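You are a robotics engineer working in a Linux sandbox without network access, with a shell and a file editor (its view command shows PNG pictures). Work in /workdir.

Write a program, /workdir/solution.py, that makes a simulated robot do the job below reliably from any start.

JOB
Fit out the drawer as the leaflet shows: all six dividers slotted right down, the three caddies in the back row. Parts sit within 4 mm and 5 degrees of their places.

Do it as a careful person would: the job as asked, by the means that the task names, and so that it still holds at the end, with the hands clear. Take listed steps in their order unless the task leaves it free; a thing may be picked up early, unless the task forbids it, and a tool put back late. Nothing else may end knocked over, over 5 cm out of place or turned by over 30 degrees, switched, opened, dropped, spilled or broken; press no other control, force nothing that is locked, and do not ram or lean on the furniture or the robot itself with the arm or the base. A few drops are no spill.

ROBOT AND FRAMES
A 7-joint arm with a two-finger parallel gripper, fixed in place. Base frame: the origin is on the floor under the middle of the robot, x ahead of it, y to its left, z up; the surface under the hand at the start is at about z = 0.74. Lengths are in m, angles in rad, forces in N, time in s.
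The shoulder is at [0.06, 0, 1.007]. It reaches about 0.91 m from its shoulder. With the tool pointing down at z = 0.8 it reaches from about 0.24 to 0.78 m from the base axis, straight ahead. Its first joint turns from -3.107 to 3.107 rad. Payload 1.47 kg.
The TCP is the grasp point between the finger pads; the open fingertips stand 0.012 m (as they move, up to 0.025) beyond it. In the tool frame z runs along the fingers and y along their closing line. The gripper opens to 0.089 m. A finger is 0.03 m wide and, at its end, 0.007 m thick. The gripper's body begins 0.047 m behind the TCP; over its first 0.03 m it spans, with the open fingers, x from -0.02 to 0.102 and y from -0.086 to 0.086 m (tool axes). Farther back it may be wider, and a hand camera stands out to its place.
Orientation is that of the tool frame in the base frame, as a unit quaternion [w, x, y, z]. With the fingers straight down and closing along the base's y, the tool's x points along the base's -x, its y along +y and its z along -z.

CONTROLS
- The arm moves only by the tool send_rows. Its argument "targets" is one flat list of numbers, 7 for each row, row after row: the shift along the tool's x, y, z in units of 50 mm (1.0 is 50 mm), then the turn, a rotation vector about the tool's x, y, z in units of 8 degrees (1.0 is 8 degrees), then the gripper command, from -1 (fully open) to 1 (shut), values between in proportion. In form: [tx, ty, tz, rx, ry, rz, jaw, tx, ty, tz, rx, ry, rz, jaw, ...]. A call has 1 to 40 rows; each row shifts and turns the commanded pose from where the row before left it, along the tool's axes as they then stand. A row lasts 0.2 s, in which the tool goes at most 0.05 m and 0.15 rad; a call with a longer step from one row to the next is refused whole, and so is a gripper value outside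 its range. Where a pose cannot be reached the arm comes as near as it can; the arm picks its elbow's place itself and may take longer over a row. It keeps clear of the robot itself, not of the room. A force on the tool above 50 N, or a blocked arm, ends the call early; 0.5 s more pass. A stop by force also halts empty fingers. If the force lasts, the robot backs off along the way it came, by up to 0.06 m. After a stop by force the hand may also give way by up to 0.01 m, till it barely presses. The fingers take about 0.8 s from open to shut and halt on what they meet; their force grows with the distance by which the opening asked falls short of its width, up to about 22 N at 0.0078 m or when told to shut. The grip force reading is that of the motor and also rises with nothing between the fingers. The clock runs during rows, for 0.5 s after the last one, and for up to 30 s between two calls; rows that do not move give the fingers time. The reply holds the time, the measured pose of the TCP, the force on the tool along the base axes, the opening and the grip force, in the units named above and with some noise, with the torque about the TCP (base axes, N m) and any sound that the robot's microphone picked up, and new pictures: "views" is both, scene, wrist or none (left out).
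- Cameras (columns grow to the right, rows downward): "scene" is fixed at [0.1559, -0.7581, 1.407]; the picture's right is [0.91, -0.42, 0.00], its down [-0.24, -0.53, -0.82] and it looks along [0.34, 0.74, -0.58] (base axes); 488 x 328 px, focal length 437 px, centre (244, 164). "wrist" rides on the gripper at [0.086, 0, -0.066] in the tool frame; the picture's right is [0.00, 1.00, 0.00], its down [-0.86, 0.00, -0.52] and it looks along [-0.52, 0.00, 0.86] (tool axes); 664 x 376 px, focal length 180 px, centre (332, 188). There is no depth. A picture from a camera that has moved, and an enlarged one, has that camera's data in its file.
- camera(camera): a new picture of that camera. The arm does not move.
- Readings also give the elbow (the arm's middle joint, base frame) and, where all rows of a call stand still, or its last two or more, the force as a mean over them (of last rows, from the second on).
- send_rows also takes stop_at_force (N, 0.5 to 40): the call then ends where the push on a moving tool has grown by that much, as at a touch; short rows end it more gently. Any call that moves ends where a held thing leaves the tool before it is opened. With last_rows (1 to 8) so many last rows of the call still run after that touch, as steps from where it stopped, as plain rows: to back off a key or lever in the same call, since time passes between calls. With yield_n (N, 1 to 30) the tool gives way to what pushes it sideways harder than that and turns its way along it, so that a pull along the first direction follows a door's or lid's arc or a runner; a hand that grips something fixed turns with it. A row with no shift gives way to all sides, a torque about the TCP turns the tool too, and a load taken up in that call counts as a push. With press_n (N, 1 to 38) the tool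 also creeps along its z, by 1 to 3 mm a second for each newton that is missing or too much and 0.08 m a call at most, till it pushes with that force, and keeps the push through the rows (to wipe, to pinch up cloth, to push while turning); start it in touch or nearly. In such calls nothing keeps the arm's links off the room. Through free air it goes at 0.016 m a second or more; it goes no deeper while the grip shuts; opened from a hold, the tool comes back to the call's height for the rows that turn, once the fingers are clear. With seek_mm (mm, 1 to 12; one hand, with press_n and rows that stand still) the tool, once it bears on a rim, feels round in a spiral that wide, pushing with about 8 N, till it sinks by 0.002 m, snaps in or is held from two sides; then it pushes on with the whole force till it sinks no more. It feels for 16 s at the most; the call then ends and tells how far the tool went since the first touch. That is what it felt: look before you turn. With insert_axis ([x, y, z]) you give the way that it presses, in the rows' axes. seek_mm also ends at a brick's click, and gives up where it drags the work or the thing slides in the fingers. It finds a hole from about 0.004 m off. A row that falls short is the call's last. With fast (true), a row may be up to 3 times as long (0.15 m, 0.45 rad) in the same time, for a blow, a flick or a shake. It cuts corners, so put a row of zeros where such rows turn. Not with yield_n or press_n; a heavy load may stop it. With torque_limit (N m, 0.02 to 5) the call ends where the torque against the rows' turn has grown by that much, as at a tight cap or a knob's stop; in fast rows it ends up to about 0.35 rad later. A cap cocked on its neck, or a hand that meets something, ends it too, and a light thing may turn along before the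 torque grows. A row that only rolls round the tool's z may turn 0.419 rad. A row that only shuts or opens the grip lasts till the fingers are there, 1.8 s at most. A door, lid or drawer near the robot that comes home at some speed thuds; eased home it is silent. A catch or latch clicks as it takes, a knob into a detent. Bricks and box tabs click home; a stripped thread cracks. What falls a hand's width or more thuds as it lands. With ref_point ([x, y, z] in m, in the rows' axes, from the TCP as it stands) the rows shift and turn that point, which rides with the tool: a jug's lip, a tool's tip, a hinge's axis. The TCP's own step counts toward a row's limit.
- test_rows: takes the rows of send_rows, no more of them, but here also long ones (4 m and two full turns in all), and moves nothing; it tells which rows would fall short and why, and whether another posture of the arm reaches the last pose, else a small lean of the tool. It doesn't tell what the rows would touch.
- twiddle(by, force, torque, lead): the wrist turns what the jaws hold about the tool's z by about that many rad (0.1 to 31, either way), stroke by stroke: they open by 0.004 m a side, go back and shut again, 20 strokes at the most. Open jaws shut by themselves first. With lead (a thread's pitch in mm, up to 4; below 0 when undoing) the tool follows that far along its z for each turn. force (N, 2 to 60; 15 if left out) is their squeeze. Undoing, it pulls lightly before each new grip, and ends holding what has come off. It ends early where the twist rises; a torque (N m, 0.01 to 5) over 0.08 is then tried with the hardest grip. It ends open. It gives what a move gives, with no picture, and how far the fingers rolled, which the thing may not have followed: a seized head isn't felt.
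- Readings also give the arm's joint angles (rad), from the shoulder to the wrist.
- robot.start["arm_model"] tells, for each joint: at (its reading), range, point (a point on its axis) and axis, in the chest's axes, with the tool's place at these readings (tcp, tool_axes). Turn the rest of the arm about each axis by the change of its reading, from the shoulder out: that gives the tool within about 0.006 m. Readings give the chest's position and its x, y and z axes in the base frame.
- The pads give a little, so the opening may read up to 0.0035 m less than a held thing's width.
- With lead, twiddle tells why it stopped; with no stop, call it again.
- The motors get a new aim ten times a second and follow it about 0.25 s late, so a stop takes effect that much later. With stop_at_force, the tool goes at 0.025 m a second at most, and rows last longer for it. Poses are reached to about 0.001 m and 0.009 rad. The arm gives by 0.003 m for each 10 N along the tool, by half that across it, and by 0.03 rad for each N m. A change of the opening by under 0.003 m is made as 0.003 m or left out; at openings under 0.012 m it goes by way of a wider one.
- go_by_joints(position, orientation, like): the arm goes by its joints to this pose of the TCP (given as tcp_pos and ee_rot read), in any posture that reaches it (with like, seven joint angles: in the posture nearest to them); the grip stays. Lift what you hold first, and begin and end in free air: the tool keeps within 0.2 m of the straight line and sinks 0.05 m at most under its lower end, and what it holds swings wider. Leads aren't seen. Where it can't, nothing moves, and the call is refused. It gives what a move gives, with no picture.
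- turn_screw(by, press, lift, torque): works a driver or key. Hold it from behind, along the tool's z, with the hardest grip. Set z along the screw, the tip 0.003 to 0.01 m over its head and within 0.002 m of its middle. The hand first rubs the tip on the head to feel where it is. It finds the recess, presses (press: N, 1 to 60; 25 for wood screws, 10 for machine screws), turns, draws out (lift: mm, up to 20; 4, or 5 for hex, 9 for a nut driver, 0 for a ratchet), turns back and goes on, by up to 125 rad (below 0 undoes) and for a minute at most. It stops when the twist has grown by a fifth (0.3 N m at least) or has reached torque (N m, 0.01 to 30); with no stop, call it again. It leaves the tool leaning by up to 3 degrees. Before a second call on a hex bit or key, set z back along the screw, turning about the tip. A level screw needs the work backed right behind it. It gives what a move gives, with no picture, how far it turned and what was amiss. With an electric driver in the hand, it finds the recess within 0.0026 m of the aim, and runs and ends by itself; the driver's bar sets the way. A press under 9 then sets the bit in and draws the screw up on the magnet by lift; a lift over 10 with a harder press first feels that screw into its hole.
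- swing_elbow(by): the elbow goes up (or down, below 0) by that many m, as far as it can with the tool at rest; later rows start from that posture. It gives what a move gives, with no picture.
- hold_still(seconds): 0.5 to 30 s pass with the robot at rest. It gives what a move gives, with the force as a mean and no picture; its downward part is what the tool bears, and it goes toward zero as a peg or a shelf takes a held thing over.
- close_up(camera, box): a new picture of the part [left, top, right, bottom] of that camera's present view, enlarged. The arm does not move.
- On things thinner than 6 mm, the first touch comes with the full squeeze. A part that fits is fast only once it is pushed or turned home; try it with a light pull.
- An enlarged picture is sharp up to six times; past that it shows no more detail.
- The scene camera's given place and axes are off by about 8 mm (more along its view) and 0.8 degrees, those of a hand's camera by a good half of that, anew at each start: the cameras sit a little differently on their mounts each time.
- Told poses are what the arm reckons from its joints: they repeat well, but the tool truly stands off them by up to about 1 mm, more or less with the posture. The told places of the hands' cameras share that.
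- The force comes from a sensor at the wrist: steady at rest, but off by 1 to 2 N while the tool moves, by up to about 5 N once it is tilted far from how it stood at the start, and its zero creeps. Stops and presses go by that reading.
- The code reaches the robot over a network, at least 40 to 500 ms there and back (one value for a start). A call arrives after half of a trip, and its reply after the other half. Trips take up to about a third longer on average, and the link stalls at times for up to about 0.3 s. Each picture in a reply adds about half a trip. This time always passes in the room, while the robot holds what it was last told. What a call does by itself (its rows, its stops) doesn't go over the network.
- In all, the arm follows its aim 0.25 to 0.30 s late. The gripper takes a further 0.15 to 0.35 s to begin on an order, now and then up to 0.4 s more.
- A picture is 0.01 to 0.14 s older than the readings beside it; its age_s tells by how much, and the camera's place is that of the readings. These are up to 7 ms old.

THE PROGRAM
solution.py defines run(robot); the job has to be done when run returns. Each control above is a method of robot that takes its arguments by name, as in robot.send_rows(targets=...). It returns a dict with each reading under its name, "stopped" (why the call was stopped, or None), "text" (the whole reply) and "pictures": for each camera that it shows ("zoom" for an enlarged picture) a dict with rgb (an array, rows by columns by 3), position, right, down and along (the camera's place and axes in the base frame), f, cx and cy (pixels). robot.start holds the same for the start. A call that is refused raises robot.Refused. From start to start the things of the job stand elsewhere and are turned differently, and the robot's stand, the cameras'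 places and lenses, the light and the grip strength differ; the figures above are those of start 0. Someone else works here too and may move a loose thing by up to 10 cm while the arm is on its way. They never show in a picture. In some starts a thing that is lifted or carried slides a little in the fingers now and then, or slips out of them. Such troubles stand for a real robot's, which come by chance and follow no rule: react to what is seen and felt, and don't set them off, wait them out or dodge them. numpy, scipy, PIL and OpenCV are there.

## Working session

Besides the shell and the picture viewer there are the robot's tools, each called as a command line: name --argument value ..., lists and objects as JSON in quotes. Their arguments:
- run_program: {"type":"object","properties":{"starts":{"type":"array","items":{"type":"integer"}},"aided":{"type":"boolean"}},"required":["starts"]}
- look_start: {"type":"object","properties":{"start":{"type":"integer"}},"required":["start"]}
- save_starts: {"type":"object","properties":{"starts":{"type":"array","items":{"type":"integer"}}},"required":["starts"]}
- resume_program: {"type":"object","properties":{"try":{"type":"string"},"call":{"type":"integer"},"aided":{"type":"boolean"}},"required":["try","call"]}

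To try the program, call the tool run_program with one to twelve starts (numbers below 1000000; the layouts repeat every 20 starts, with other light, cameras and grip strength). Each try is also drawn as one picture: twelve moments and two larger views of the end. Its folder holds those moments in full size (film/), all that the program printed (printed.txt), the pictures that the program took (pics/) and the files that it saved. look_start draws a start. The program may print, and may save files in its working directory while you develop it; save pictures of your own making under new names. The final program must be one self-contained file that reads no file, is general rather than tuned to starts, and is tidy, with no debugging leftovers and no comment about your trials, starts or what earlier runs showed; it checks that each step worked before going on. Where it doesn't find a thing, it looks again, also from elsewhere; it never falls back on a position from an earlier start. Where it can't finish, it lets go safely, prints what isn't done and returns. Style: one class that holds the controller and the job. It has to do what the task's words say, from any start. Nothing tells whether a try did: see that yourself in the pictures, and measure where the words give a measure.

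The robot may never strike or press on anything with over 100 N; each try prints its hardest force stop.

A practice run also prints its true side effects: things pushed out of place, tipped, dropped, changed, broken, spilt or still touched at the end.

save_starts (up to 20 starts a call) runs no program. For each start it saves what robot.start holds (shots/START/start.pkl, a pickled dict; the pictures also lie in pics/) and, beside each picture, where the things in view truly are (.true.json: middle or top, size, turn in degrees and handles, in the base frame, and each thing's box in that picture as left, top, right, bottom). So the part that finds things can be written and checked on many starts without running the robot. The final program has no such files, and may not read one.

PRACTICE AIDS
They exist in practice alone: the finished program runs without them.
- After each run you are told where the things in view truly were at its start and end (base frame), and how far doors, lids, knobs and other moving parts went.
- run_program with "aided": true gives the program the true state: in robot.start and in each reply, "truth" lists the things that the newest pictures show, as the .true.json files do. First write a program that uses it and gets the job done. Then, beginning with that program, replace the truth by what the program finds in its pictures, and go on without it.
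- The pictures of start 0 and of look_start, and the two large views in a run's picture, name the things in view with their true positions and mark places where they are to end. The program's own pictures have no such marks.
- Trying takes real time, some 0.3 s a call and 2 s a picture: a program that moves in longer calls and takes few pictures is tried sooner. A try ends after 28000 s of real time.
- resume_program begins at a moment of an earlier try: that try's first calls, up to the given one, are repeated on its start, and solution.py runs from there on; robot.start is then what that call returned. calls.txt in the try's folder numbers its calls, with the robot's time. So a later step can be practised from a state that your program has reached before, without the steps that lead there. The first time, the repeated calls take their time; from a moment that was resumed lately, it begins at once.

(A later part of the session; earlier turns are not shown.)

```bash
cd /workdir; sed -n 1,420p solution.py
```

```text
"""Fits out a grooved drawer with six dividers and three caddies."""
from contextlib import contextmanager, suppress
from functools import lru_cache
from itertools import chain, islice, permutations, product
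from types import SimpleNamespace as Record

import cv2
import numpy as np
from scipy.spatial.transform import Rotation

MM = 0.001
DEG = np.pi / 180

# The drawer and its parts. Heights count from the drawer's underside, which lies on a board on the table.
TABLE_Z, BOARD = 0.74, 0.009
FLOOR, RIM, PANEL_TOP = 0.006, 0.066, 0.078
THICK, HEIGHT, SLOT, CUT = 0.006, 0.056, 0.0068, 0.0064
ROW, COLUMN, SIDE = 0.058, 0.047, 0.15

# Their surroundings, in the drawer's frame.
HOLDER_TOP, CLOTH_TOP = 0.014, 0.045
BOARD_ENDS = (-0.311, 0.283)
GROUND = np.array([[(-0.186, 0.163), BOARD_ENDS, (-0.1, 0)], [(-1, 1), (-1, 1), (-0.1, -BOARD)]])
WORK_AREA = (0.16, 0.33)
LEAFLET_FOOT, LEAFLET_HEIGHT = 0.18, 0.28

FINGERTIP, FULL_OPENING = 0.0245, 0.089

# How far a pose may be off before it is fitted to pictures, along and about its axes.
STILL = (0.0005, 0.0005, 0.0005, 0.002, 0.002, 0.002)
STANDING = (0.01, 0.01, 0.001, 0.002, 0.002, 0.05)
SLIDING = (0.01, 0.01, 0.003, 0.002, 0.002, 0.05)
NUDGED = (0.003, 0.003, 0.003, 0.03, 0.03, 0.03)
LEANING = (0.005, 0.002, 0.002, 0.05, 0.02, 0.02)
FREE = (0.01, 0.01, 0.005, 0.03, 0.02, 0.05)
ANY = (0.01, 0.01, 0.01, 0.2, 0.2, 0.2)

DIRECTIONS = 16  # of edges in an edge map
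CLEAR_CONTRAST = 15  # above this, more contrast adds little
CLOSE = (0.6 * MM, 0.4 * MM, 0.3 * MM)  # how far round its edges a held part is looked for
SEARCH_RADIUS = 0.17


# ---------------------------------------------------------------- poses

def pose(xyz=(0, 0, 0), turn=(0, 0, 0)):
    """4 x 4 pose from a position and a rotation vector."""
    T = np.eye(4)
    T[:3, :3] = Rotation.from_rotvec(turn).as_matrix()
    T[:3, 3] = xyz
    return T


def upright(xyz, yaw=0.0):
    return pose(xyz, (0, 0, yaw))


def twist(six):
    return pose(six[:3], six[3:6])


def untwist(T):
    return np.r_[T[:3, 3], Rotation.from_matrix(T[:3, :3]).as_rotvec()]


def inverse(T):
    return np.linalg.inv(T)


def apply(T, points):
    return points @ T[:3, :3].T + T[:3, 3]


def unit(vectors):
    return vectors / np.linalg.norm(vectors, axis=-1, keepdims=True)


def raised(T, height):
    return pose((0, 0, height)) @ T


def backed(tool, distance):
    return tool @ pose((0, 0, -distance))


def yaw_of(T):
    return np.arctan2(T[1, 0], T[0, 0])


def wrap(angle):
    return (angle + np.pi) % (2 * np.pi) - np.pi


def hand_down(xyz, heading, lean=0.0):
    """Tool pose, fingers down, camera side towards heading and lifted by lean."""
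    return upright(xyz, heading) @ pose(turn=(0, -lean, 0)) @ pose(turn=(np.pi, 0, 0))


def heading_of(tool):
    return np.arctan2(tool[0, 1], -tool[1, 1])


def resembles(a, b):
    """Whether two tool poses are much the same."""
    return np.linalg.norm((a - b)[:3, 3]) < 0.03 and a[:3, 2] @ b[:3, 2] > 0.9


HALF_TURN = upright((0, 0, 0), np.pi)


# ---------------------------------------------------------------- shapes

def span(half, step):
    return np.arange(-round(half / step), round(half / step) + 1) * step


def grids_in(limits, step, inset):
    """For each pair of limits, values about a step apart; inset keeps them off the limits."""
    return [np.linspace(low, high, 2 * int((high - low) / step) + 3)[inset::2] for low, high in limits]


def surface(box, step, inset=False):
    """Points on the faces of a box."""
    limits = np.reshape(box, (3, 2))
    grids = grids_in(limits, step, inset)
    return np.array([point for k in range(3) for point in product(*grids[:k], limits[k], *grids[k + 1:])])


def loop(points):
    return [(points[i - 1], points[i]) for i in range(len(points))]


def rectangle(x0, x1, y0, y1, z):
    return loop([(x0, y0, z), (x1, y0, z), (x1, y1, z), (x0, y1, z)])


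def plate_edges(outline):
    """The edges of a plate in the xz plane with that outline."""
    near, far = ([(x, side * THICK / 2, z) for x, z in outline] for side in (-1, 1))
    return loop(near) + loop(far) + list(zip(near, far))


def make_shape(name, edges, boxes, **facts):
    """A shape is its edges, cut into short pieces, and the boxes that make up its body."""
    edges = np.array([(a, b) for a, b in edges if np.linalg.norm(np.subtract(b, a)) > 4 * MM])
    points, directions, spans = [], [], []
    for a, b in edges:
        length = np.linalg.norm(b - a)
        count, usable = max(2, round(length / (4 * MM))), length - 1.6 * MM
        for k in range(count):
            points.append((a + b) / 2 + (b - a) / length * usable * ((k + 0.5) / count - 0.5))
            directions.append((b - a) / length)
            spans.append(usable / count)
    boxes = np.array(boxes, float).reshape(-1, 3, 2)
    skin = np.concatenate([surface(box, 0.012, inset=True) for box in boxes])
    core = np.array([point for box in boxes for point in product(*grids_in(box, 0.012, inset=True))])
    return Record(name=name, edges=edges, points=np.array(points), directions=np.array(directions),
                  spans=np.array(spans), boxes=boxes, skin=skin, core=core, **facts)


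def rim_edges(shape):
    return shape.edges[(np.abs(shape.edges[:, :, 2] - shape.rim) < 1e-6).all(1)]


def divider_shape(name, length, top_slots=(), foot_slots=(), cut_end=False):
    """A board along x, standing on z = 0; a cut end lies towards +x."""
    half, side, waist, gap = length / 2, THICK / 2, HEIGHT / 2, SLOT / 2
    foot_end = half - cut_end * CUT

    def slot(x, mouth, way):
        shoulder = mouth + way * 0.003
        return [(x - way * (gap + 0.0012), mouth), (x - way * gap, shoulder), (x - way * gap, waist),
                (x + way * gap, waist), (x + way * gap, shoulder), (x + way * (gap + 0.0012), mouth)]

    outline = [(-half, 0)] + [p for x in foot_slots for p in slot(x, 0, 1)] + [(foot_end, 0)]
    outline += [(foot_end, waist), (half, waist)] * cut_end + [(half, HEIGHT)]
    outline += [p for x in top_slots[::-1] for p in slot(x, HEIGHT, -1)] + [(-half, HEIGHT)]
    boxes = []
    for slots, end, heights in ((foot_slots, foot_end, (0, waist + MM)), (top_slots, half, (waist, HEIGHT))):
        stops = [-half] + [x + s * gap for x in slots for s in (-1, 1)] + [end]
        boxes += [(x0, x1, -side, side, *heights) for x0, x1 in zip(stops[::2], stops[1::2])]
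    whole = (-half, half, -side, side, 0, HEIGHT)
    return make_shape(name, plate_edges(outline), boxes, length=length, height=HEIGHT, rim=HEIGHT, cut_end=cut_end,
                      grip_depth=0.0115, pinches=((whole, 1), (whole, 2)))


def caddy_shape():
    """An open box along y with its handle across the middle, along x."""
    x, y, rim, wall, side = 0.0274, 0.0429, 0.0453, 0.0035, THICK / 2
    top, crown, shoulder, drop = 0.078, 0.014, 0.018, 0.004
    edges = rectangle(-x, x, -y, y, rim) + rectangle(wall - x, x - wall, wall - y, y - wall, rim)
    edges += rectangle(-x, x, -y, y, 0.0005) + [((a, b, 0), (a, b, rim)) for a in (-x, x) for b in (-y, y)]
    handle = [(x - wall, rim), (shoulder, top - drop), (crown, top)]
    handle += [(-a, z) for a, z in handle[::-1]]
    edges += [(a, b) for a, b in plate_edges(handle) if max(a[2], b[2]) > rim]
    boxes = [(-x, x, -y, wall - y, 0, rim), (-x, x, y - wall, y, 0, rim), (-x, wall - x, -y, y, 0, rim),
             (x - wall, x, -y, y, 0, rim), (-x, x, -y, y, 0, 0.004), (-x, x, -side, side, 0, rim),
             (-shoulder, shoulder, -side, side, 0, top - drop), (-crown, crown, -side, side, 0, top)]
    body, grip = (-x, x, -y, y, 0, rim), (-shoulder, shoulder, -side, side, rim, top)
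    return make_shape("caddy", edges, boxes, length=2 * x, height=top, rim=rim, cut_end=False, grip_depth=0.005,
                      pinches=((grip, 1), (body, 0), (body, 1)))


def drawer_shape():
    """The drawer, x from its front to its back, about the middle of its underside."""
    x, y, wall = 0.118, 0.138, 0.012
    edges = rectangle(-x - wall, x + wall, -y - wall, y + wall, RIM)
    for s in (-1, 1):
        for grooves, half, place in (((-COLUMN, COLUMN), y, lambda t, z: (s * x, t, z)),
                                     ((-ROW, 0, ROW) if s > 0 else (-ROW, ROW), x, lambda t, z: (t, s * y, z))):
            stops = [-half] + [g + k * SLOT / 2 for g in grooves for k in (-1, 1)] + [half]
            edges += [(place(a + MM, RIM), place(b - MM, RIM)) for a, b in zip(stops[::2], stops[1::2])]
            edges += [(place(t, FLOOR + 0.015), place(t, RIM - MM)) for t in stops[1:-1]]
    edges += rectangle(-0.1438, -0.1302, -0.1498, 0.1498, PANEL_TOP - 0.3 * MM)
    boxes = [(-x - wall, -x, -y, y, 0, RIM), (x, x + wall, -y, y, 0, RIM),
             (-x - wall, x + wall, -y - wall, -y, 0, RIM), (-x - wall, x + wall, y, y + wall, 0, RIM),
             (-0.1438, -0.1302, -0.1498, 0.1498, 0, PANEL_TOP - 0.4 * MM), (-x, x, -y, y, 0, FLOOR)]
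    return make_shape("drawer", edges, boxes, rim=RIM, cut_end=True)


def divided_drawer_shape(dividers):
    """The drawer as one shape with the dividers, pairs of a shape and its place."""
    edges, boxes = list(DRAWER.edges), list(DRAWER.boxes)
    for shape, place in dividers:
        edges += list(apply(place, rim_edges(shape)))
        boxes += [np.sort(apply(place, box.T).T) for box in shape.boxes]
    return make_shape("drawer", edges, boxes)


def holder_shape(divider):
    """The two pairs of blocks between which a divider stands on the board."""
    boxes = [(x - 0.008, x + 0.008, y - 0.004, y + 0.004, 0, HOLDER_TOP)
             for x in (-0.31 * divider.length, 0.31 * divider.length) for y in (-0.0075, 0.0075)]
    return make_shape("holder", [edge for box in boxes for edge in rectangle(*box[:4], box[5])], boxes)


def hand_boxes(opening):
    """Boxes in the tool frame that hold whatever of the gripper its camera can see."""
    gap = opening / 2
    boxes = [(-0.05, 0.045, -0.09, 0.09, -0.15, -0.044)]
    for s in (-1, 1):
        boxes += [(-0.017, 0.017, *sorted((s * (gap - MM), s * (gap + 0.012))), -0.05, 0.027),
                  (-0.021, 0.021, *sorted((s * (gap - MM), s * (gap + 0.05))), -0.05, -0.005)]
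    return np.array(boxes).reshape(-1, 3, 2)


def fingertip(opening):
    """How far the fingertips stand beyond the TCP."""
    return np.interp(opening, (0.035, 0.05, 0.064, FULL_OPENING), (FINGERTIP, 0.0227, 0.0195, 0.012))


@lru_cache
def hand_points(opening):
    """Points all over the fingers, their links, the gripper's body, its camera and the wrist, in the tool frame."""
    gap, tip = opening / 2, fingertip(opening)
    boxes = [(-0.028, 0.028, -0.052, 0.052, -0.1, -0.047), (-0.038, 0.038, -0.052, 0.052, -0.19, -0.1),
             (-0.057, -0.03, -0.018, 0.018, -0.123, -0.081), (0.04, 0.08, -0.02, 0.02, -0.125, -0.085),
             (0.077, 0.113, -0.025, 0.025, -0.1, -0.064), (-0.05, 0.05, -0.05, 0.05, -0.29, -0.19)]
    points = [surface(box, 0.008 if box[4] > -0.15 else 0.03) for box in boxes]
    links = np.linspace((0.016, 0.045), (0.052 - 1.1 * opening ** 2, 0.062 + 0.22 * opening), 8)
    finger = [surface((-0.015, 0.015, 0, *box), 0.005) for box in ((0.0065, -0.008, 0), (0.0135, -0.045, -0.008))]
    finger += [np.array([(x, y, -back - up) for x in (-0.007, 0, 0.007) for y, back in links for up in (0, 0.008)])]
    points += [(np.concatenate(finger) + (0, gap, tip)) * (1, side, 1) for side in (-1, 1)]
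    return np.concatenate(points)


def pinches_on(box, axis):
    """Tool poses in which the pads get a fair hold on a box, squeezing it across that axis; with depth and area."""
    axes, size = np.eye(3), box[:, 1] - box[:, 0]
    tip = fingertip(size[axis])
    pad = np.array(list(product(np.linspace(-0.0125, 0.0125, 6), (0,), tip - np.arange(0.001, 0.037, 0.002))))
    for (normal, along), side, flip in product(permutations({0, 1, 2} - {axis}), (-1, 1), (-1, 1)):
        depths = (0.034, 0.022, 0.015) + (0.0045,) * int(size[normal] < 0.01)
        for shift, angle, depth in product(span(size[along] / 2, 0.018), span(60 * DEG, 15 * DEG), depths):
            y = flip * axes[axis]
            z = -side * np.cos(angle) * axes[normal] + np.sin(angle) * axes[along]
            grasp = np.eye(4)
            grasp[:3, :3] = np.c_[np.cross(y, z), y, z]
            grasp[:3, 3] = box.mean(1) + shift * axes[along] + side * size * axes[normal] / 2 + (depth - tip) * z
            touch = apply(grasp, pad)
            area = ((touch > box[:, 0]) & (touch < box[:, 1])).all(1).sum() * 1e-5
            if area > min(3e-4, 0.019 * size[normal]):
                yield grasp, depth, area


@lru_cache
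def holds_on(pinches):
    """All ways to take hold of a shape. The fingers may come at a thin board askew and scoop it up as they shut."""
    holds = []
    for box, axis in pinches:
        box = np.reshape(box, (3, 2))
        width = box[axis, 1] - box[axis, 0]
        scoops = [(angle, pose(turn=(angle, 0, 0))) for angle in span(45 * DEG * (width < 0.01), 15 * DEG)]
        for (grasp, depth, area), (angle, askew) in product(pinches_on(box, axis), scoops):
            approach = grasp @ askew
            approach[:3, 3] += (grasp[:3, 2] - approach[:3, 2]) * (fingertip(width) - depth / 2)
            opening = min(round(depth * np.tan(abs(angle)) + width / np.cos(angle) + 0.008, 3), FULL_OPENING)
            cost = 400 * abs(grasp[0, 3]) + 600 * (0.034 - depth) - 2e4 * area + 25 * (width > 0.08) + abs(angle) / DEG
            holds.append(Record(grasp=grasp, approach=approach, width=width, opening=opening, cost=cost))
    return holds


DRAWER = drawer_shape()
LONG = divider_shape("long divider", 0.2428, top_slots=(-ROW, 0, ROW))
FULL = divider_shape("full-width divider", 0.2828, foot_slots=(-COLUMN, COLUMN))
MIDDLE = divider_shape("middle divider", 0.1914, foot_slots=(-0.0013,), cut_end=True)
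SHORT = divider_shape("short divider", 0.0974, cut_end=True)
CADDY = caddy_shape()
SHAPES = [LONG, FULL, MIDDLE, SHORT, CADDY]

# The leaflet's steps in their order: each part and its place in the drawer's frame.
STEPS = [
    (LONG, upright((0, COLUMN, FLOOR))),
    (LONG, upright((0, -COLUMN, FLOOR))),
    (FULL, upright((ROW, 0, FLOOR), -np.pi / 2)),
    (MIDDLE, upright((0, 0.0457, FLOOR), -np.pi / 2)),
    (SHORT, upright((-ROW, 0.0927, FLOOR), -np.pi / 2)),
    (SHORT, upright((-ROW, -0.0927, FLOOR), np.pi / 2)),
    (CADDY, upright((0.0895, 2 * COLUMN, FLOOR))),
    (CADDY, upright((0.0895, 0, FLOOR))),
    (CADDY, upright((0.0895, -2 * COLUMN, FLOOR))),
]
DIVIDED = divided_drawer_shape([(shape, place) for shape, place in STEPS if shape is not CADDY])


# ---------------------------------------------------------------- edges in pictures

def project(view, points):
    """Pixels and depths of points given in the base frame."""
    local = apply(inverse(view.camera), points)
    depth = np.maximum(local[..., 2], 1e-4)
    return view.centre + view.focal * local[..., :2] / depth[..., None], depth


def hidden(points, eye, bodies):
    """Which points have one of the bodies, pairs of boxes and a pose, between them and the eye."""
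    result = np.zeros(len(points), bool)
    for boxes, T in bodies:
        start = apply(inverse(T), points)[:, None]
        ray = apply(inverse(T), eye) - start
        ray[np.abs(ray) < 1e-9] = 1e-9
        a, b = (boxes[:, :, 0] + 0.2 * MM - start) / ray, (boxes[:, :, 1] - 0.2 * MM - start) / ray
        enter, leave = np.minimum(a, b).max(2), np.maximum(a, b).min(2)
        result |= ((leave > np.maximum(enter, 0)) & (enter < 1)).any(1)
    return result


def edge_profiles(view, shape, T, bodies, reach):
    """Contrast across each visible piece of the shape's edges, up to reach on either side."""
    points = apply(T, shape.points)
    pixels, depth = project(view, points)
    along = (project(view, points + shape.directions @ T[:3, :3].T * MM)[0] - pixels) / MM
    scale = view.focal / depth
    size = np.array(view.image.shape[1::-1])
    seen = (depth > 0.02) & (pixels > 4).all(1) & (pixels < size - 5).all(1)
    seen &= np.linalg.norm(along, axis=1) > 0.25 * scale
    seen[seen] = ~hidden(points[seen], view.camera[:3, 3], bodies + [(shape.boxes, T)] + view.bodies)
    if not seen.any():
        return None
    pixels, along, scale = pixels[seen], along[seen], scale[seen]
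    normals = along[:, ::-1] * (-1, 1) / np.linalg.norm(along, axis=1, keepdims=True)
    limit = np.maximum(reach * scale, 1.5)
    steps = int(2 * limit.max()) + 4
    offsets = np.arange(-steps, steps + 1) / 2
    colours = 0
    for k in np.linspace(-0.4, 0.4, 7):
        spots = (pixels + k * shape.spans[seen, None] * along)[:, None] + offsets[:, None] * normals[:, None]
        colours += cv2.remap(view.image, spots.astype(np.float32), None, cv2.INTER_LINEAR,
                             borderMode=cv2.BORDER_REPLICATE) / 7
    contrast = np.linalg.norm(colours[:, 2:] - colours[:, :-2], axis=2)
    return Record(view=view, index=np.flatnonzero(seen), pixels=pixels, normals=normals, scale=scale, limit=limit,
                  offsets=offsets[1:-1], contrast=contrast)


def pick_edges(found):
    """Adds to the profiles where each has its edge (pixels along the normal) and how much that counts."""
    c, rows = found.contrast, np.arange(len(found.contrast))
    peaks = c[:, 1:-1] * (c[:, 1:-1] >= c[:, 2:]) * (c[:, 1:-1] > c[:, :-2])
    away = np.abs(found.offsets[1:-1]) / found.limit[:, None]
    peaks = peaks * (away <= 1)
    best = (peaks / (peaks + CLEAR_CONTRAST) * (1 - 0.6 * away ** 2)).argmax(1) + 1
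    before, at, after = c[rows, best - 1], c[rows, best], c[rows, best + 1]
    found.offset = found.offsets[best] + 0.25 * (before - after) / np.minimum(before - 2 * at + after, -1e-6)
    found.weight = np.where(peaks.max(1) > 2.5, at / (at + 8), 0)
    return found


def shift_across(found, shape, T):
    """How far the pieces move across their edges in the picture when the shape stands at T."""
    pixels = project(found.view, apply(T, shape.points[found.index]))[0]
    return ((pixels - found.pixels) * found.normals).sum(1)


def jacobian(function, count):
    base = function(np.zeros(count))
    return base, np.stack([(function(step) - base) / 1e-5 for step in np.eye(count) * 1e-5], 1)


def robust_solve(residuals, weights, state, spread, tolerance):
    """The step that best zeroes the residuals, outliers discounted, with state kept near zero by spread."""
    base, slopes = jacobian(residuals, len(state))
    step = np.zeros(len(state))
    for _ in range(8):
        w = weights / (1 + ((base + slopes @ step) / tolerance) ** 2)
        normal = slopes.T @ (slopes * w[:, None]) + np.diag(1 / np.square(spread))
        step = -np.linalg.solve(normal, slopes.T @ (w * base) + state / np.square(spread))
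    return step, np.sqrt(np.diag(np.linalg.inv(normal)))


def snap(views, shape, T, bodies, grids, pivot):
    """The pose with the most edge under its outline, among all steps {axis: values} about the pivot."""
    steps = np.zeros((int(np.prod([len(g) for g in grids.values()])), 6))
    steps[:, list(grids)] = np.stack(np.meshgrid(*grids.values()), -1).reshape(len(steps), -1)
    extent = np.abs(steps).max(0)
    reach = np.linalg.norm(extent[:3]) + extent[3:].max() * np.abs(shape.points).max()
    score = -200 * np.linalg.norm(steps[:, :3], axis=1)
    for view in views:
        found = edge_profiles(view, shape, T, bodies, reach)
        if found is None:
            continue
```

```bash
cd /workdir; sed -n 420,830p solution.py
```

```text
            continue
        slopes = jacobian(lambda v: shift_across(found, shape, T @ pivot @ twist(v) @ inverse(pivot)), 6)[1]
        strength = (found.contrast / (found.contrast + CLEAR_CONTRAST)).astype(np.float32)
        for profile, slope in zip(strength, slopes):
            score += np.interp(steps @ slope, found.offsets, profile)
    return T @ pivot @ twist(steps[score.argmax()]) @ inverse(pivot)


def fit(views, shape, T, bodies, spread, reaches=(1.5 * MM, MM, 0.7 * MM), pivot=np.eye(4)):
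    """Refines a pose on the edges near it. Spread is how far it may be off, along and about the pivot's axes."""
    state, error, support, count = np.zeros(6), np.array(spread), 0.0, 0

    def moved(v):
        return T @ pivot @ twist(v) @ inverse(pivot)

    for reach in reaches:
        founds = [edge_profiles(view, shape, moved(state), bodies, reach) for view in views]
        founds = [pick_edges(found) for found in founds if found is not None]
        if not founds:
            break

        def residuals(step):
            return np.concatenate([shift_across(f, shape, moved(state + step)) - f.offset for f in founds])

        weights, scale = (np.concatenate([getattr(f, key) for f in founds]) for key in ("weight", "scale"))
        step, error = robust_solve(residuals, weights, state, spread, np.maximum(0.3 * reach * scale, 0.4))
        agrees = (weights > 0.3) & (np.abs(residuals(step)) < np.maximum(0.5 * MM * scale, 0.7))
        state, support, count = state + step, agrees.mean(), int(agrees.sum())
    return Record(shape=shape, pose=moved(state), error=error, support=support, count=count, merit=count * support ** 2)


# ---------------------------------------------------------------- finding things

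def edge_map(view):
    """For each direction and pixel, how much it speaks for an edge (above 0) or against one (below 0)."""
    gx, gy = (cv2.Sobel(view.image, cv2.CV_32F, *order, scale=1 / 8) for order in ((1, 0), (0, 1)))
    xx, xy, yy = (cv2.GaussianBlur((a * b).sum(2), (0, 0), 0.7) for a, b in ((gx, gx), (gx, gy), (gy, gy)))
    across = np.arctan2(2 * xy, xx - yy) / 2
    size = np.sqrt((gx ** 2 + gy ** 2).sum(2))
    rows, columns = np.indices(size.shape, np.float32)
    sides = [cv2.remap(size, columns + s * np.cos(across), rows + s * np.sin(across), cv2.INTER_LINEAR)
             for s in (-1, 1)]
    strength = (size >= np.maximum(*sides)) * np.clip((size - 1.5) / (size + 2), 0, 1)
    layers = []
    for k in range(DIRECTIONS):
        match = np.clip(2 - np.abs(np.sin(across + np.pi / 2 - k * np.pi / DIRECTIONS)) / 0.17, 0, 1)
        layer = cv2.dilate((strength * match).astype(np.float32), np.ones((3, 3)))
        layers.append(cv2.GaussianBlur(layer, (0, 0), 0.7) - cv2.blur(layer, (25, 25)) / 2 - 0.1)
    layers = np.array(layers)
    layers[:, [0, -1]] = layers[:, :, [0, -1]] = 0
    return layers


def explain(view, shape, T, bodies):
    """Takes the edges of a known thing out of the view's edge map."""
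    points = apply(T, shape.points)
    reach = shape.directions @ T[:3, :3].T * shape.spans[:, None] * 0.6
    (starts, depth), (ends, _) = project(view, points - reach), project(view, points + reach)
    seen = (depth > 0.02) & ~hidden(points, view.camera[:3, 3], bodies + [(shape.boxes, T)])
    mask = np.zeros(view.image.shape[:2], np.uint8)
    cv2.polylines(mask, list(np.stack([starts, ends], 1)[seen].round().astype(np.int32)), False, 1, 4)
    view.edges[:, mask > 0] = np.minimum(view.edges[:, mask > 0], 0)


def edge_scores(views, shape, poses, stride=3):
    """How well the edge maps bear out the shape at each of many poses."""
    points, directions = shape.points[::stride].astype(np.float32), shape.directions[::stride].astype(np.float32)
    scores = np.zeros(len(poses))
    for view in views:
        corner = np.array(view.image.shape[1::-1]) - 1
        for first in range(0, len(poses), 1000):
            M = (inverse(view.camera) @ poses[first:first + 1000]).astype(np.float32)
            local, way = M[:, :3, :3] @ points.T + M[:, :3, 3:], M[:, :3, :3] @ directions.T
            flat = local[:, :2] / np.maximum(local[:, 2:], 1e-3)
            way = way[:, :2] - flat * way[:, 2:]
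            layer = np.rint(np.arctan2(way[:, 1], way[:, 0]) * (DIRECTIONS / np.pi)).astype(int) % DIRECTIONS
            column, row = (np.clip(flat[:, k] * view.focal + view.centre[k] + 0.5, 0, corner[k]).astype(int)
                           for k in (0, 1))
            weight = np.minimum(np.hypot(way[:, 0], way[:, 1]), 1)
            scores[first:first + 1000] += (view.edges[layer, row, column] * weight) @ shape.spans[::stride]
    return scores


def edge_along(view, ends):
    """The edge map's mean along lines between pairs of pixels."""
    way = ends[:, 1] - ends[:, 0]
    layer = np.rint(np.arctan2(way[:, 1], way[:, 0]) * (DIRECTIONS / np.pi)).astype(int) % DIRECTIONS
    spots = ends[:, :1] + np.linspace(0.05, 0.95, 11)[:, None] * way[:, None] + 0.5
    spots = np.clip(spots, 0, np.array(view.image.shape[1::-1]) - 1).astype(int)
    return view.edges[layer[:, None], spots[..., 1], spots[..., 0]].mean(1)


def straight_edges(view):
    """The view's unexplained straight edges, as pairs of rays in the base frame."""
    detector = cv2.createLineSegmentDetector(cv2.LSD_REFINE_STD, 1.0, 0.6, 1.0)
    channels = view.image.mean(2), 128 + view.image[..., 0] - view.image[..., 2]
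    found = [detector.detect(np.clip(channel, 0, 255).astype(np.uint8))[0] for channel in channels]
    ends = np.concatenate([np.zeros((0, 2, 2))] + [f.reshape(-1, 2, 2) for f in found if f is not None])
    ends = ends[(edge_along(view, ends) > 0.1) & (np.linalg.norm(ends[:, 1] - ends[:, 0], axis=1) > 12)]
    return np.dstack([(ends - view.centre) / view.focal, np.ones((len(ends), 2))]) @ view.camera[:3, :3].T


def level_lines(view, z):
    """Where the view's straight edges lie if they are level at that height."""
    eye, rays = view.camera[:3, 3], view.rays[(view.rays[:, :, 2] < -0.1).all(1)]
    return eye + rays * (z - eye[2]) / rays[:, :, 2:]


def frames_along(lines):
    """For each line a frame at its start, with x along it and z as far up as can be."""
    x = lines[:, 1] - lines[:, 0]
    y = np.cross((1e-6, 0, 1), x)
    frames = np.tile(np.eye(4), (len(lines), 1, 1))
    for k, axis in enumerate((x, y, np.cross(x, y))):
        frames[:, :3, k] = axis / np.linalg.norm(axis, axis=1, keepdims=True)
    frames[:, :3, 3] = lines[:, 0]
    return frames


def poses_on(lines, edges, rolls=(0,)):
    """All poses that lay one of a shape's edges on one of the lines, end to end."""
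    lines, edges = (np.concatenate([pairs, pairs[:, ::-1]]) for pairs in (lines, edges))
    seen, whole = (np.linalg.norm(pairs[:, 1] - pairs[:, 0], axis=1) for pairs in (lines, edges))
    line, edge = np.nonzero((seen[:, None] < whole + 0.012) & (seen[:, None] > np.minimum(0.3 * whole, 0.04)))
    turns = np.array([pose(turn=(roll, 0, 0)) for roll in rolls])
    return (frames_along(lines)[line, None] @ turns @ inverse(frames_along(edges))[edge, None]).reshape(-1, 4, 4)


def apart(shape, A, B):
    """How far the shape's corners move between two poses."""
    corners = shape.edges[:, 0].T
    return np.linalg.norm((A - B)[..., :3, :3] @ corners + (A - B)[..., :3, 3:], axis=-2).max(-1)


def best_poses(views, shape, poses, count):
    """The best scored of the poses, no two alike."""
    poses, best = poses[np.argsort(-edge_scores(views, shape, poses))[:3000]], []
    while len(poses) and len(best) < count:
        best.append(poses[0])
        twins = [poses[0]] + [poses[0] @ HALF_TURN] * (not shape.cut_end)
        poses = poses[np.min([apart(shape, poses, twin) for twin in twins], axis=0) > 0.005]
    return best


def prepare(views, known=()):
    """Gives the views their edge maps and straight edges, without those of the known things."""
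    bodies = [(thing.shape.boxes, thing.pose) for thing in known]
    for view in views:
        view.edges = edge_map(view)
        for thing in known:
            explain(view, thing.shape, thing.pose, bodies)
        view.rays = straight_edges(view)


def spot_drawer(view):
    """The likeliest pose of the drawer in one picture from a camera whose place is known only roughly."""
    prepare([view])
    fits, spread, reaches = [], (0.02,) * 5 + (0.05,), (4 * MM, 3 * MM, 2 * MM, MM)
    for error in (-0.008, 0, 0.008):
        lines = level_lines(view, TABLE_Z + BOARD + RIM + error)
        poses = poses_on(lines[(np.linalg.norm(lines[..., :2], axis=2) < 1).all(1)], rim_edges(DRAWER))
        for T in best_poses([view], DRAWER, poses, 3):
            fits += [fit([view], DRAWER, T @ turn, [], spread, reaches, pose((0, 0, RIM)))
                     for turn in (np.eye(4), HALF_TURN)]
    return max(fits, key=lambda found: found.merit, default=Record(support=0, count=0))


def solve_mount(views, sightings):
    """The camera's offset from its told place and the drawer's pose that together explain all the views."""
    start = upright(sightings[0].pose[:3, 3], yaw_of(sightings[0].pose))
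    corners = np.array([(x, y, RIM) for x in (-0.13, 0.13) for y in (-0.15, 0.15)])
    relative = [inverse(view.camera) @ sighting.pose for view, sighting in zip(views, sightings)]
    state, spread = np.zeros(12), np.array([0.01] * 3 + [0.02] * 3 + [0.05] * 3 + [0.002, 0.002, 0.1])

    def drawer_for(step):
        for view in views:
            view.camera = view.told @ twist((state + step)[:6])
        return start @ twist((state + step)[6:])

    def corner_gaps(step):
        expected = apply(drawer_for(step), corners)
        return np.ravel([apply(view.camera @ seen, corners) - expected for view, seen in zip(views, relative)]) / MM

    def edge_gaps(step):
        drawer = drawer_for(step)
        return np.concatenate([shift_across(found, DRAWER, drawer) - found.offset for found in founds])

    for _ in range(3):
        state = state + robust_solve(corner_gaps, 1.0, state, spread, 1.5)[0]
    for reach in (2 * MM, 1.5 * MM, MM):
        drawer = drawer_for(0)
        founds = [pick_edges(edge_profiles(view, DRAWER, drawer, [], reach)) for view in views]
        state = state + robust_solve(edge_gaps, np.concatenate([f.weight for f in founds]), state, spread, 0.5)[0]
    return twist(state[:6]), drawer_for(0), np.mean(np.abs(edge_gaps(0)) < 0.8)


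def bodies_of(things):
    return [(thing.shape.boxes, thing.pose) for thing in things]


def inside(points, bodies, margin=0.0):
    """Which points lie in one of the bodies, grown by the margin."""
    result = np.zeros(len(points), bool)
    for boxes, T in bodies:
        local, low, high = (points - T[:3, 3]) @ T[:3, :3], boxes[:, :, 0] - margin, boxes[:, :, 1] + margin
        near = ((local > low.min(0)) & (local < high.max(0))).all(1)
        result[near] |= ((local[near, None] > low) & (local[near, None] < high)).all(2).any(1)
    return result


def eased(points, T, bodies):
    """The pose near T at which a shape's points no longer sink into the bodies."""
    for _ in range(4):
        places, contacts = apply(T, points), [np.zeros((0, 7))]
        centre = places.mean(0)
        for boxes, frame in bodies:
            near = places[inside(places, [(boxes, frame)])]
            local = apply(inverse(frame), near)[:, None]
            depths = np.concatenate([boxes[:, :, 1] - local, local - boxes[:, :, 0]], 2)
            depths = depths[np.arange(len(near)), depths.min(2).argmax(1), :5]
            normals = np.r_[frame[:3, :3].T, -frame[:3, :3].T][depths.argmin(1)]
            contacts.append(np.c_[normals, np.cross(near - centre, normals), depths.min(1)])
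        slopes, depths = np.hsplit(np.concatenate(contacts), [6])
        inertia = np.diag(np.r_[1, 1, 1, [points.var(0).sum()] * 3])
        step = np.linalg.solve(slopes.T @ slopes + 0.3 * inertia, slopes.T @ depths[:, 0])
        T = pose(centre) @ twist(step) @ pose(-centre) @ T
    return T


def heights(shape, T):
    return apply(T, shape.edges[:, 0])[:, 2]


def tilt_of(T):
    """The angle between the frame's z and straight up."""
    return np.arccos(np.clip(T[2, 2], -1, 1))


def middle_of(part):
    return apply(part.pose, np.array((0, 0, part.shape.height / 2)))


def refine(views, shape, T, known, spread, turns, doubt=1.0):
    """Pulls a rough pose on to the edges, trying each of the turns; doubt counts against all but the first."""
    centre, bodies = pose((0, 0, shape.height / 2)), bodies_of(known)
    T = fit(views, shape, T, bodies, spread, (3 * MM, 2 * MM), centre).pose
    fits = [fit(views, shape, T @ turn, bodies, spread, (1.5 * MM, MM), centre) for turn in turns]
    return max(fits, key=lambda found: found.merit * (1 if found is fits[0] else doubt))


def overlaps(part, things):
    """Whether the part would have to share its room with one of the things."""
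    return inside(apply(part.pose, part.shape.core), bodies_of(things)).mean() > 0.12


def is_near(part, things):
    """Whether there may be too little room for the hand between the part and one of the things."""
    return inside(apply(part.pose, part.shape.skin), bodies_of(things), 0.06).any()


def rests_on(part, things):
    """Whether the part touches one of the things or is low enough to lie on the table or on a cloth."""
    low = heights(part.shape, part.pose).min() < TABLE_Z + 0.04
    return low or inside(apply(part.pose, np.r_[part.shape.points, part.shape.skin]), bodies_of(things), 5 * MM).any()


def find_standing(views, spot, wanted, known, level):
    """Those of the wanted shapes that stand on that level near the spot, the surest first."""
    wanted, found = [shape.name for shape in wanted], []
    while True:
        prepare(views, known + found)
        fits, before = [], len(found)
        for shape in (shape for shape in SHAPES if shape.name in wanted):
            poses = poses_on(np.concatenate([level_lines(view, level + shape.rim) for view in views]), rim_edges(shape))
            poses = poses[np.linalg.norm(poses[:, :2, 3] - spot[:2], axis=1) < SEARCH_RADIUS]
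            fits += [refine(views, shape, T, known + found, STANDING, flips(shape)[:1 + shape.cut_end])
                     for T in best_poses(views, shape, poses, 5)]
        for part in sorted(fits, key=lambda part: -part.merit):
            if part.shape.name in wanted and not overlaps(part, known + found):
                part = fit(views, part.shape, part.pose, bodies_of(known + found), STANDING, (MM,))
                if part.support > 0.55 and part.count > 0.5 * len(part.shape.points):
                    wanted.remove(part.shape.name)
                    found.append(part)
        if len(found) == before or not wanted:
            return found


def space_lines(views, spot, longest):
    """The views' straight edges near the spot, each at the depth on which the other views agree best."""
    lines, worths = [], []
    for view in views:
        eye, others = view.camera[:3, 3], [other for other in views if other is not view]
        normals = np.concatenate([unit(np.cross(other.rays[:, 0], other.rays[:, 1])) for other in others])
        eyes = np.concatenate([np.tile(other.camera[:3, 3], (len(other.rays), 1)) for other in others])
        a, b = np.nonzero(np.abs(unit(np.cross(view.rays[:, 0], view.rays[:, 1])) @ normals.T) < np.cos(6 * DEG))
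        depths = ((eyes - eye) * normals).sum(1)[b, None] / ((view.rays[a] * normals[b, None]).sum(2) + 1e-12)
        ends = eye + view.rays[a] * depths[..., None]
        length = np.linalg.norm(ends[:, 1] - ends[:, 0], axis=1)
        likely = (np.abs(ends[..., 2] - TABLE_Z - 0.08) < 0.09).all(1) & (length > 0.02) & (length < longest + 0.01)
        likely &= np.linalg.norm(ends.mean(1)[:, :2] - spot[:2], axis=1) < SEARCH_RADIUS + longest / 4
        a, ends, length = a[likely], ends[likely], length[likely]
        scores = np.array([edge_along(other, project(other, ends)[0]) for other in others])
        score = scores.max(0) + scores.mean(0)
        order = np.argsort(-score)
        best = order[np.unique(a[order], return_index=True)[1]]
        lines.append(ends[best])
        worths.append(score[best] * np.sqrt(length[best]))
    return np.concatenate(lines)[np.argsort(-np.concatenate(worths))[:150]]


def tints(views, shape, T, bodies):
    """The colour, brightness aside, at each visible spot of the shape's faces."""
    points, found = apply(T, shape.skin), [np.zeros((0, 2))]
    for view in views:
        pixels = np.rint(project(view, points)[0]).astype(int)
        seen = ((pixels >= 0) & (pixels < view.image.shape[1::-1])).all(1)
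        seen &= ~hidden(points, view.camera[:3, 3], bodies + [(shape.boxes, T)] + view.bodies)
        found.append(np.diff(np.log(view.image[pixels[seen, 1], pixels[seen, 0]] + 10)))
    return np.concatenate(found)


def poses_anyhow(views, spot, shape):
    """Poses that lay one of the shape's longer edges, at any roll, on an edge seen near the spot."""
    lengths = np.linalg.norm(shape.edges[:, 1] - shape.edges[:, 0], axis=1)
    return poses_on(space_lines(views, spot, lengths.max()), shape.edges[lengths > 0.04], np.arange(0, 360, 15) * DEG)


def poses_lengthwise(views, spot, shape, board):
    """Poses in which the shape leans or lies beside the drawer, on the board or the holders, each slid to fit best."""
    x, y, _ = apply(inverse(board), spot)
    rolls = [pose(turn=(roll, 0, 0)) for roll in span(90 * DEG, 6 * DEG)]
    rests = np.array([raised(T, level - heights(shape, T).min()) for T in rolls for level in (0, HOLDER_TOP)])
    across = np.concatenate([pose((x, np.copysign(lane, y), 0)) @ rests for lane in np.arange(0.13, 0.28, 0.002)])
    poses = np.array([board @ pose((along, 0, 0)) @ across for along in span(0.078, 0.006)])
    scores = np.array([edge_scores(views, shape, row) for row in poses])
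    return poses[scores.argmax(0), np.arange(len(across))]


def find_lost(views, spot, part, known, board):
    """Poses in which the part may stand or lie near the spot, the likeliest first."""
    shape, bodies, centre = part.shape, bodies_of(known), pose((0, 0, part.shape.height / 2))
    found = [f for level in (0, FLOOR, -BOARD) for f in find_standing(views, spot, [shape], known, board[2, 3] + level)]
    slides = np.array([turn @ pose((x, 0, 0)) for turn in flips(shape) for x in span(0.12 * shape.length, MM)])
    prepare(views, known)

    def is_possible(T, tolerance=0.01):
        is_sunk = inside(apply(T, shape.edges[:, 0]), [(GROUND, board)], -tolerance).any()
        if is_sunk or overlaps(Record(shape=shape, pose=T), known):
            return False
        differences = np.linalg.norm(tints(views, shape, T, bodies) - part.tint, axis=1)
        return (differences < 0.17).sum() / (len(differences) + 5) > 0.42

    def likeliest(poses, count):
        above_table = (poses[:, 2, :3] @ shape.edges[:, 0].T).min(1) + poses[:, 2, 3] > TABLE_Z - 0.008
        in_line_with_board = np.abs((inverse(board) @ poses @ centre)[:, 0, 3]) < 0.195
        poses = poses[above_table & in_line_with_board]
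        return islice(filter(is_possible, best_poses(views, shape, poses, 150)), count)

    def polished(T, spread, reach):
        for _ in range(2):
            T = fit(views, shape, T, bodies, spread, (reach, 1.5 * MM), centre).pose
            T = T @ slides[edge_scores(views, shape, T @ slides, 1).argmax()]
        return fit(views, shape, T, bodies, spread, (1.5 * MM, MM), centre)

    fits = [polished(T, ANY, 3 * MM) for T in likeliest(poses_anyhow(views, spot, shape), 14)]
    grids = {0: span(0.004, MM), 1: span(0.003, MM), 2: span(0.002, MM), 3: span(0.09, 0.03)}
    fits += [polished(snap(views, shape, T, bodies, grids, centre), LEANING, 1.5 * MM)
             for T in likeliest(poses_lengthwise(views, spot, shape, board), 10)]
    found += [f for f in fits if f.support > 0.66 and is_possible(f.pose, 0.005) and rests_on(f, known)]
    return sorted(found, key=lambda f: -novelty(views, f))


def novelty(views, found):
    """How well a fit explains edges that the known things don't."""
    return found.support * edge_scores(views, found.shape, found.pose[None], 1)[0]


def flips(shape):
    """The turns after which a shape looks much the same."""
    centre = pose((0, 0, shape.height / 2))
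    turns = [np.eye(4)] + [HALF_TURN] * shape.cut_end
    return turns + [centre @ pose(turn=(np.pi, 0, 0)) @ inverse(centre) @ turn for turn in turns if shape is not CADDY]


def between_pads(T):
    """The pose in the tool frame that shut fingers give to a plate near T."""
    T = pose(turn=np.cross(T[:3, 1], (0, np.sign(T[1, 1]), 0))) @ T
    return pose((0, -T[1, 3], 0)) @ T


def pads_in(held):
    return pose(apply(inverse(held), np.array((0, 0, 0.006))))


def settle_in_hand(view, shape, held):
    """Corrects the pose of a part that has just been gripped by what the camera sees of it."""
    grids = {0: span(0.002 * (shape is not FULL), 0.5 * MM), 1: span(MM, 0.2 * MM)}
    guess = snap([view], shape, view.tool @ held, [], grids, pads_in(held))
    spread = (MM, 0.5 * MM, 0.3 * MM, 0.001, 0.001, 0.003)
    return inverse(view.tool) @ fit([view], shape, guess, [], spread, CLOSE, pads_in(held)).pose


def see_in_hand(view, shape, held):
    """The best fit, in the tool frame, of a part that may have slid between the pads."""
    seen = fit([view], shape, view.tool @ held, [], (MM, 0.1 * MM, 3 * MM, 0.001, 0.02, 0.001), CLOSE, pads_in(held))
    seen.pose = inverse(view.tool) @ seen.pose
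    return seen


# ---------------------------------------------------------------- the job
```

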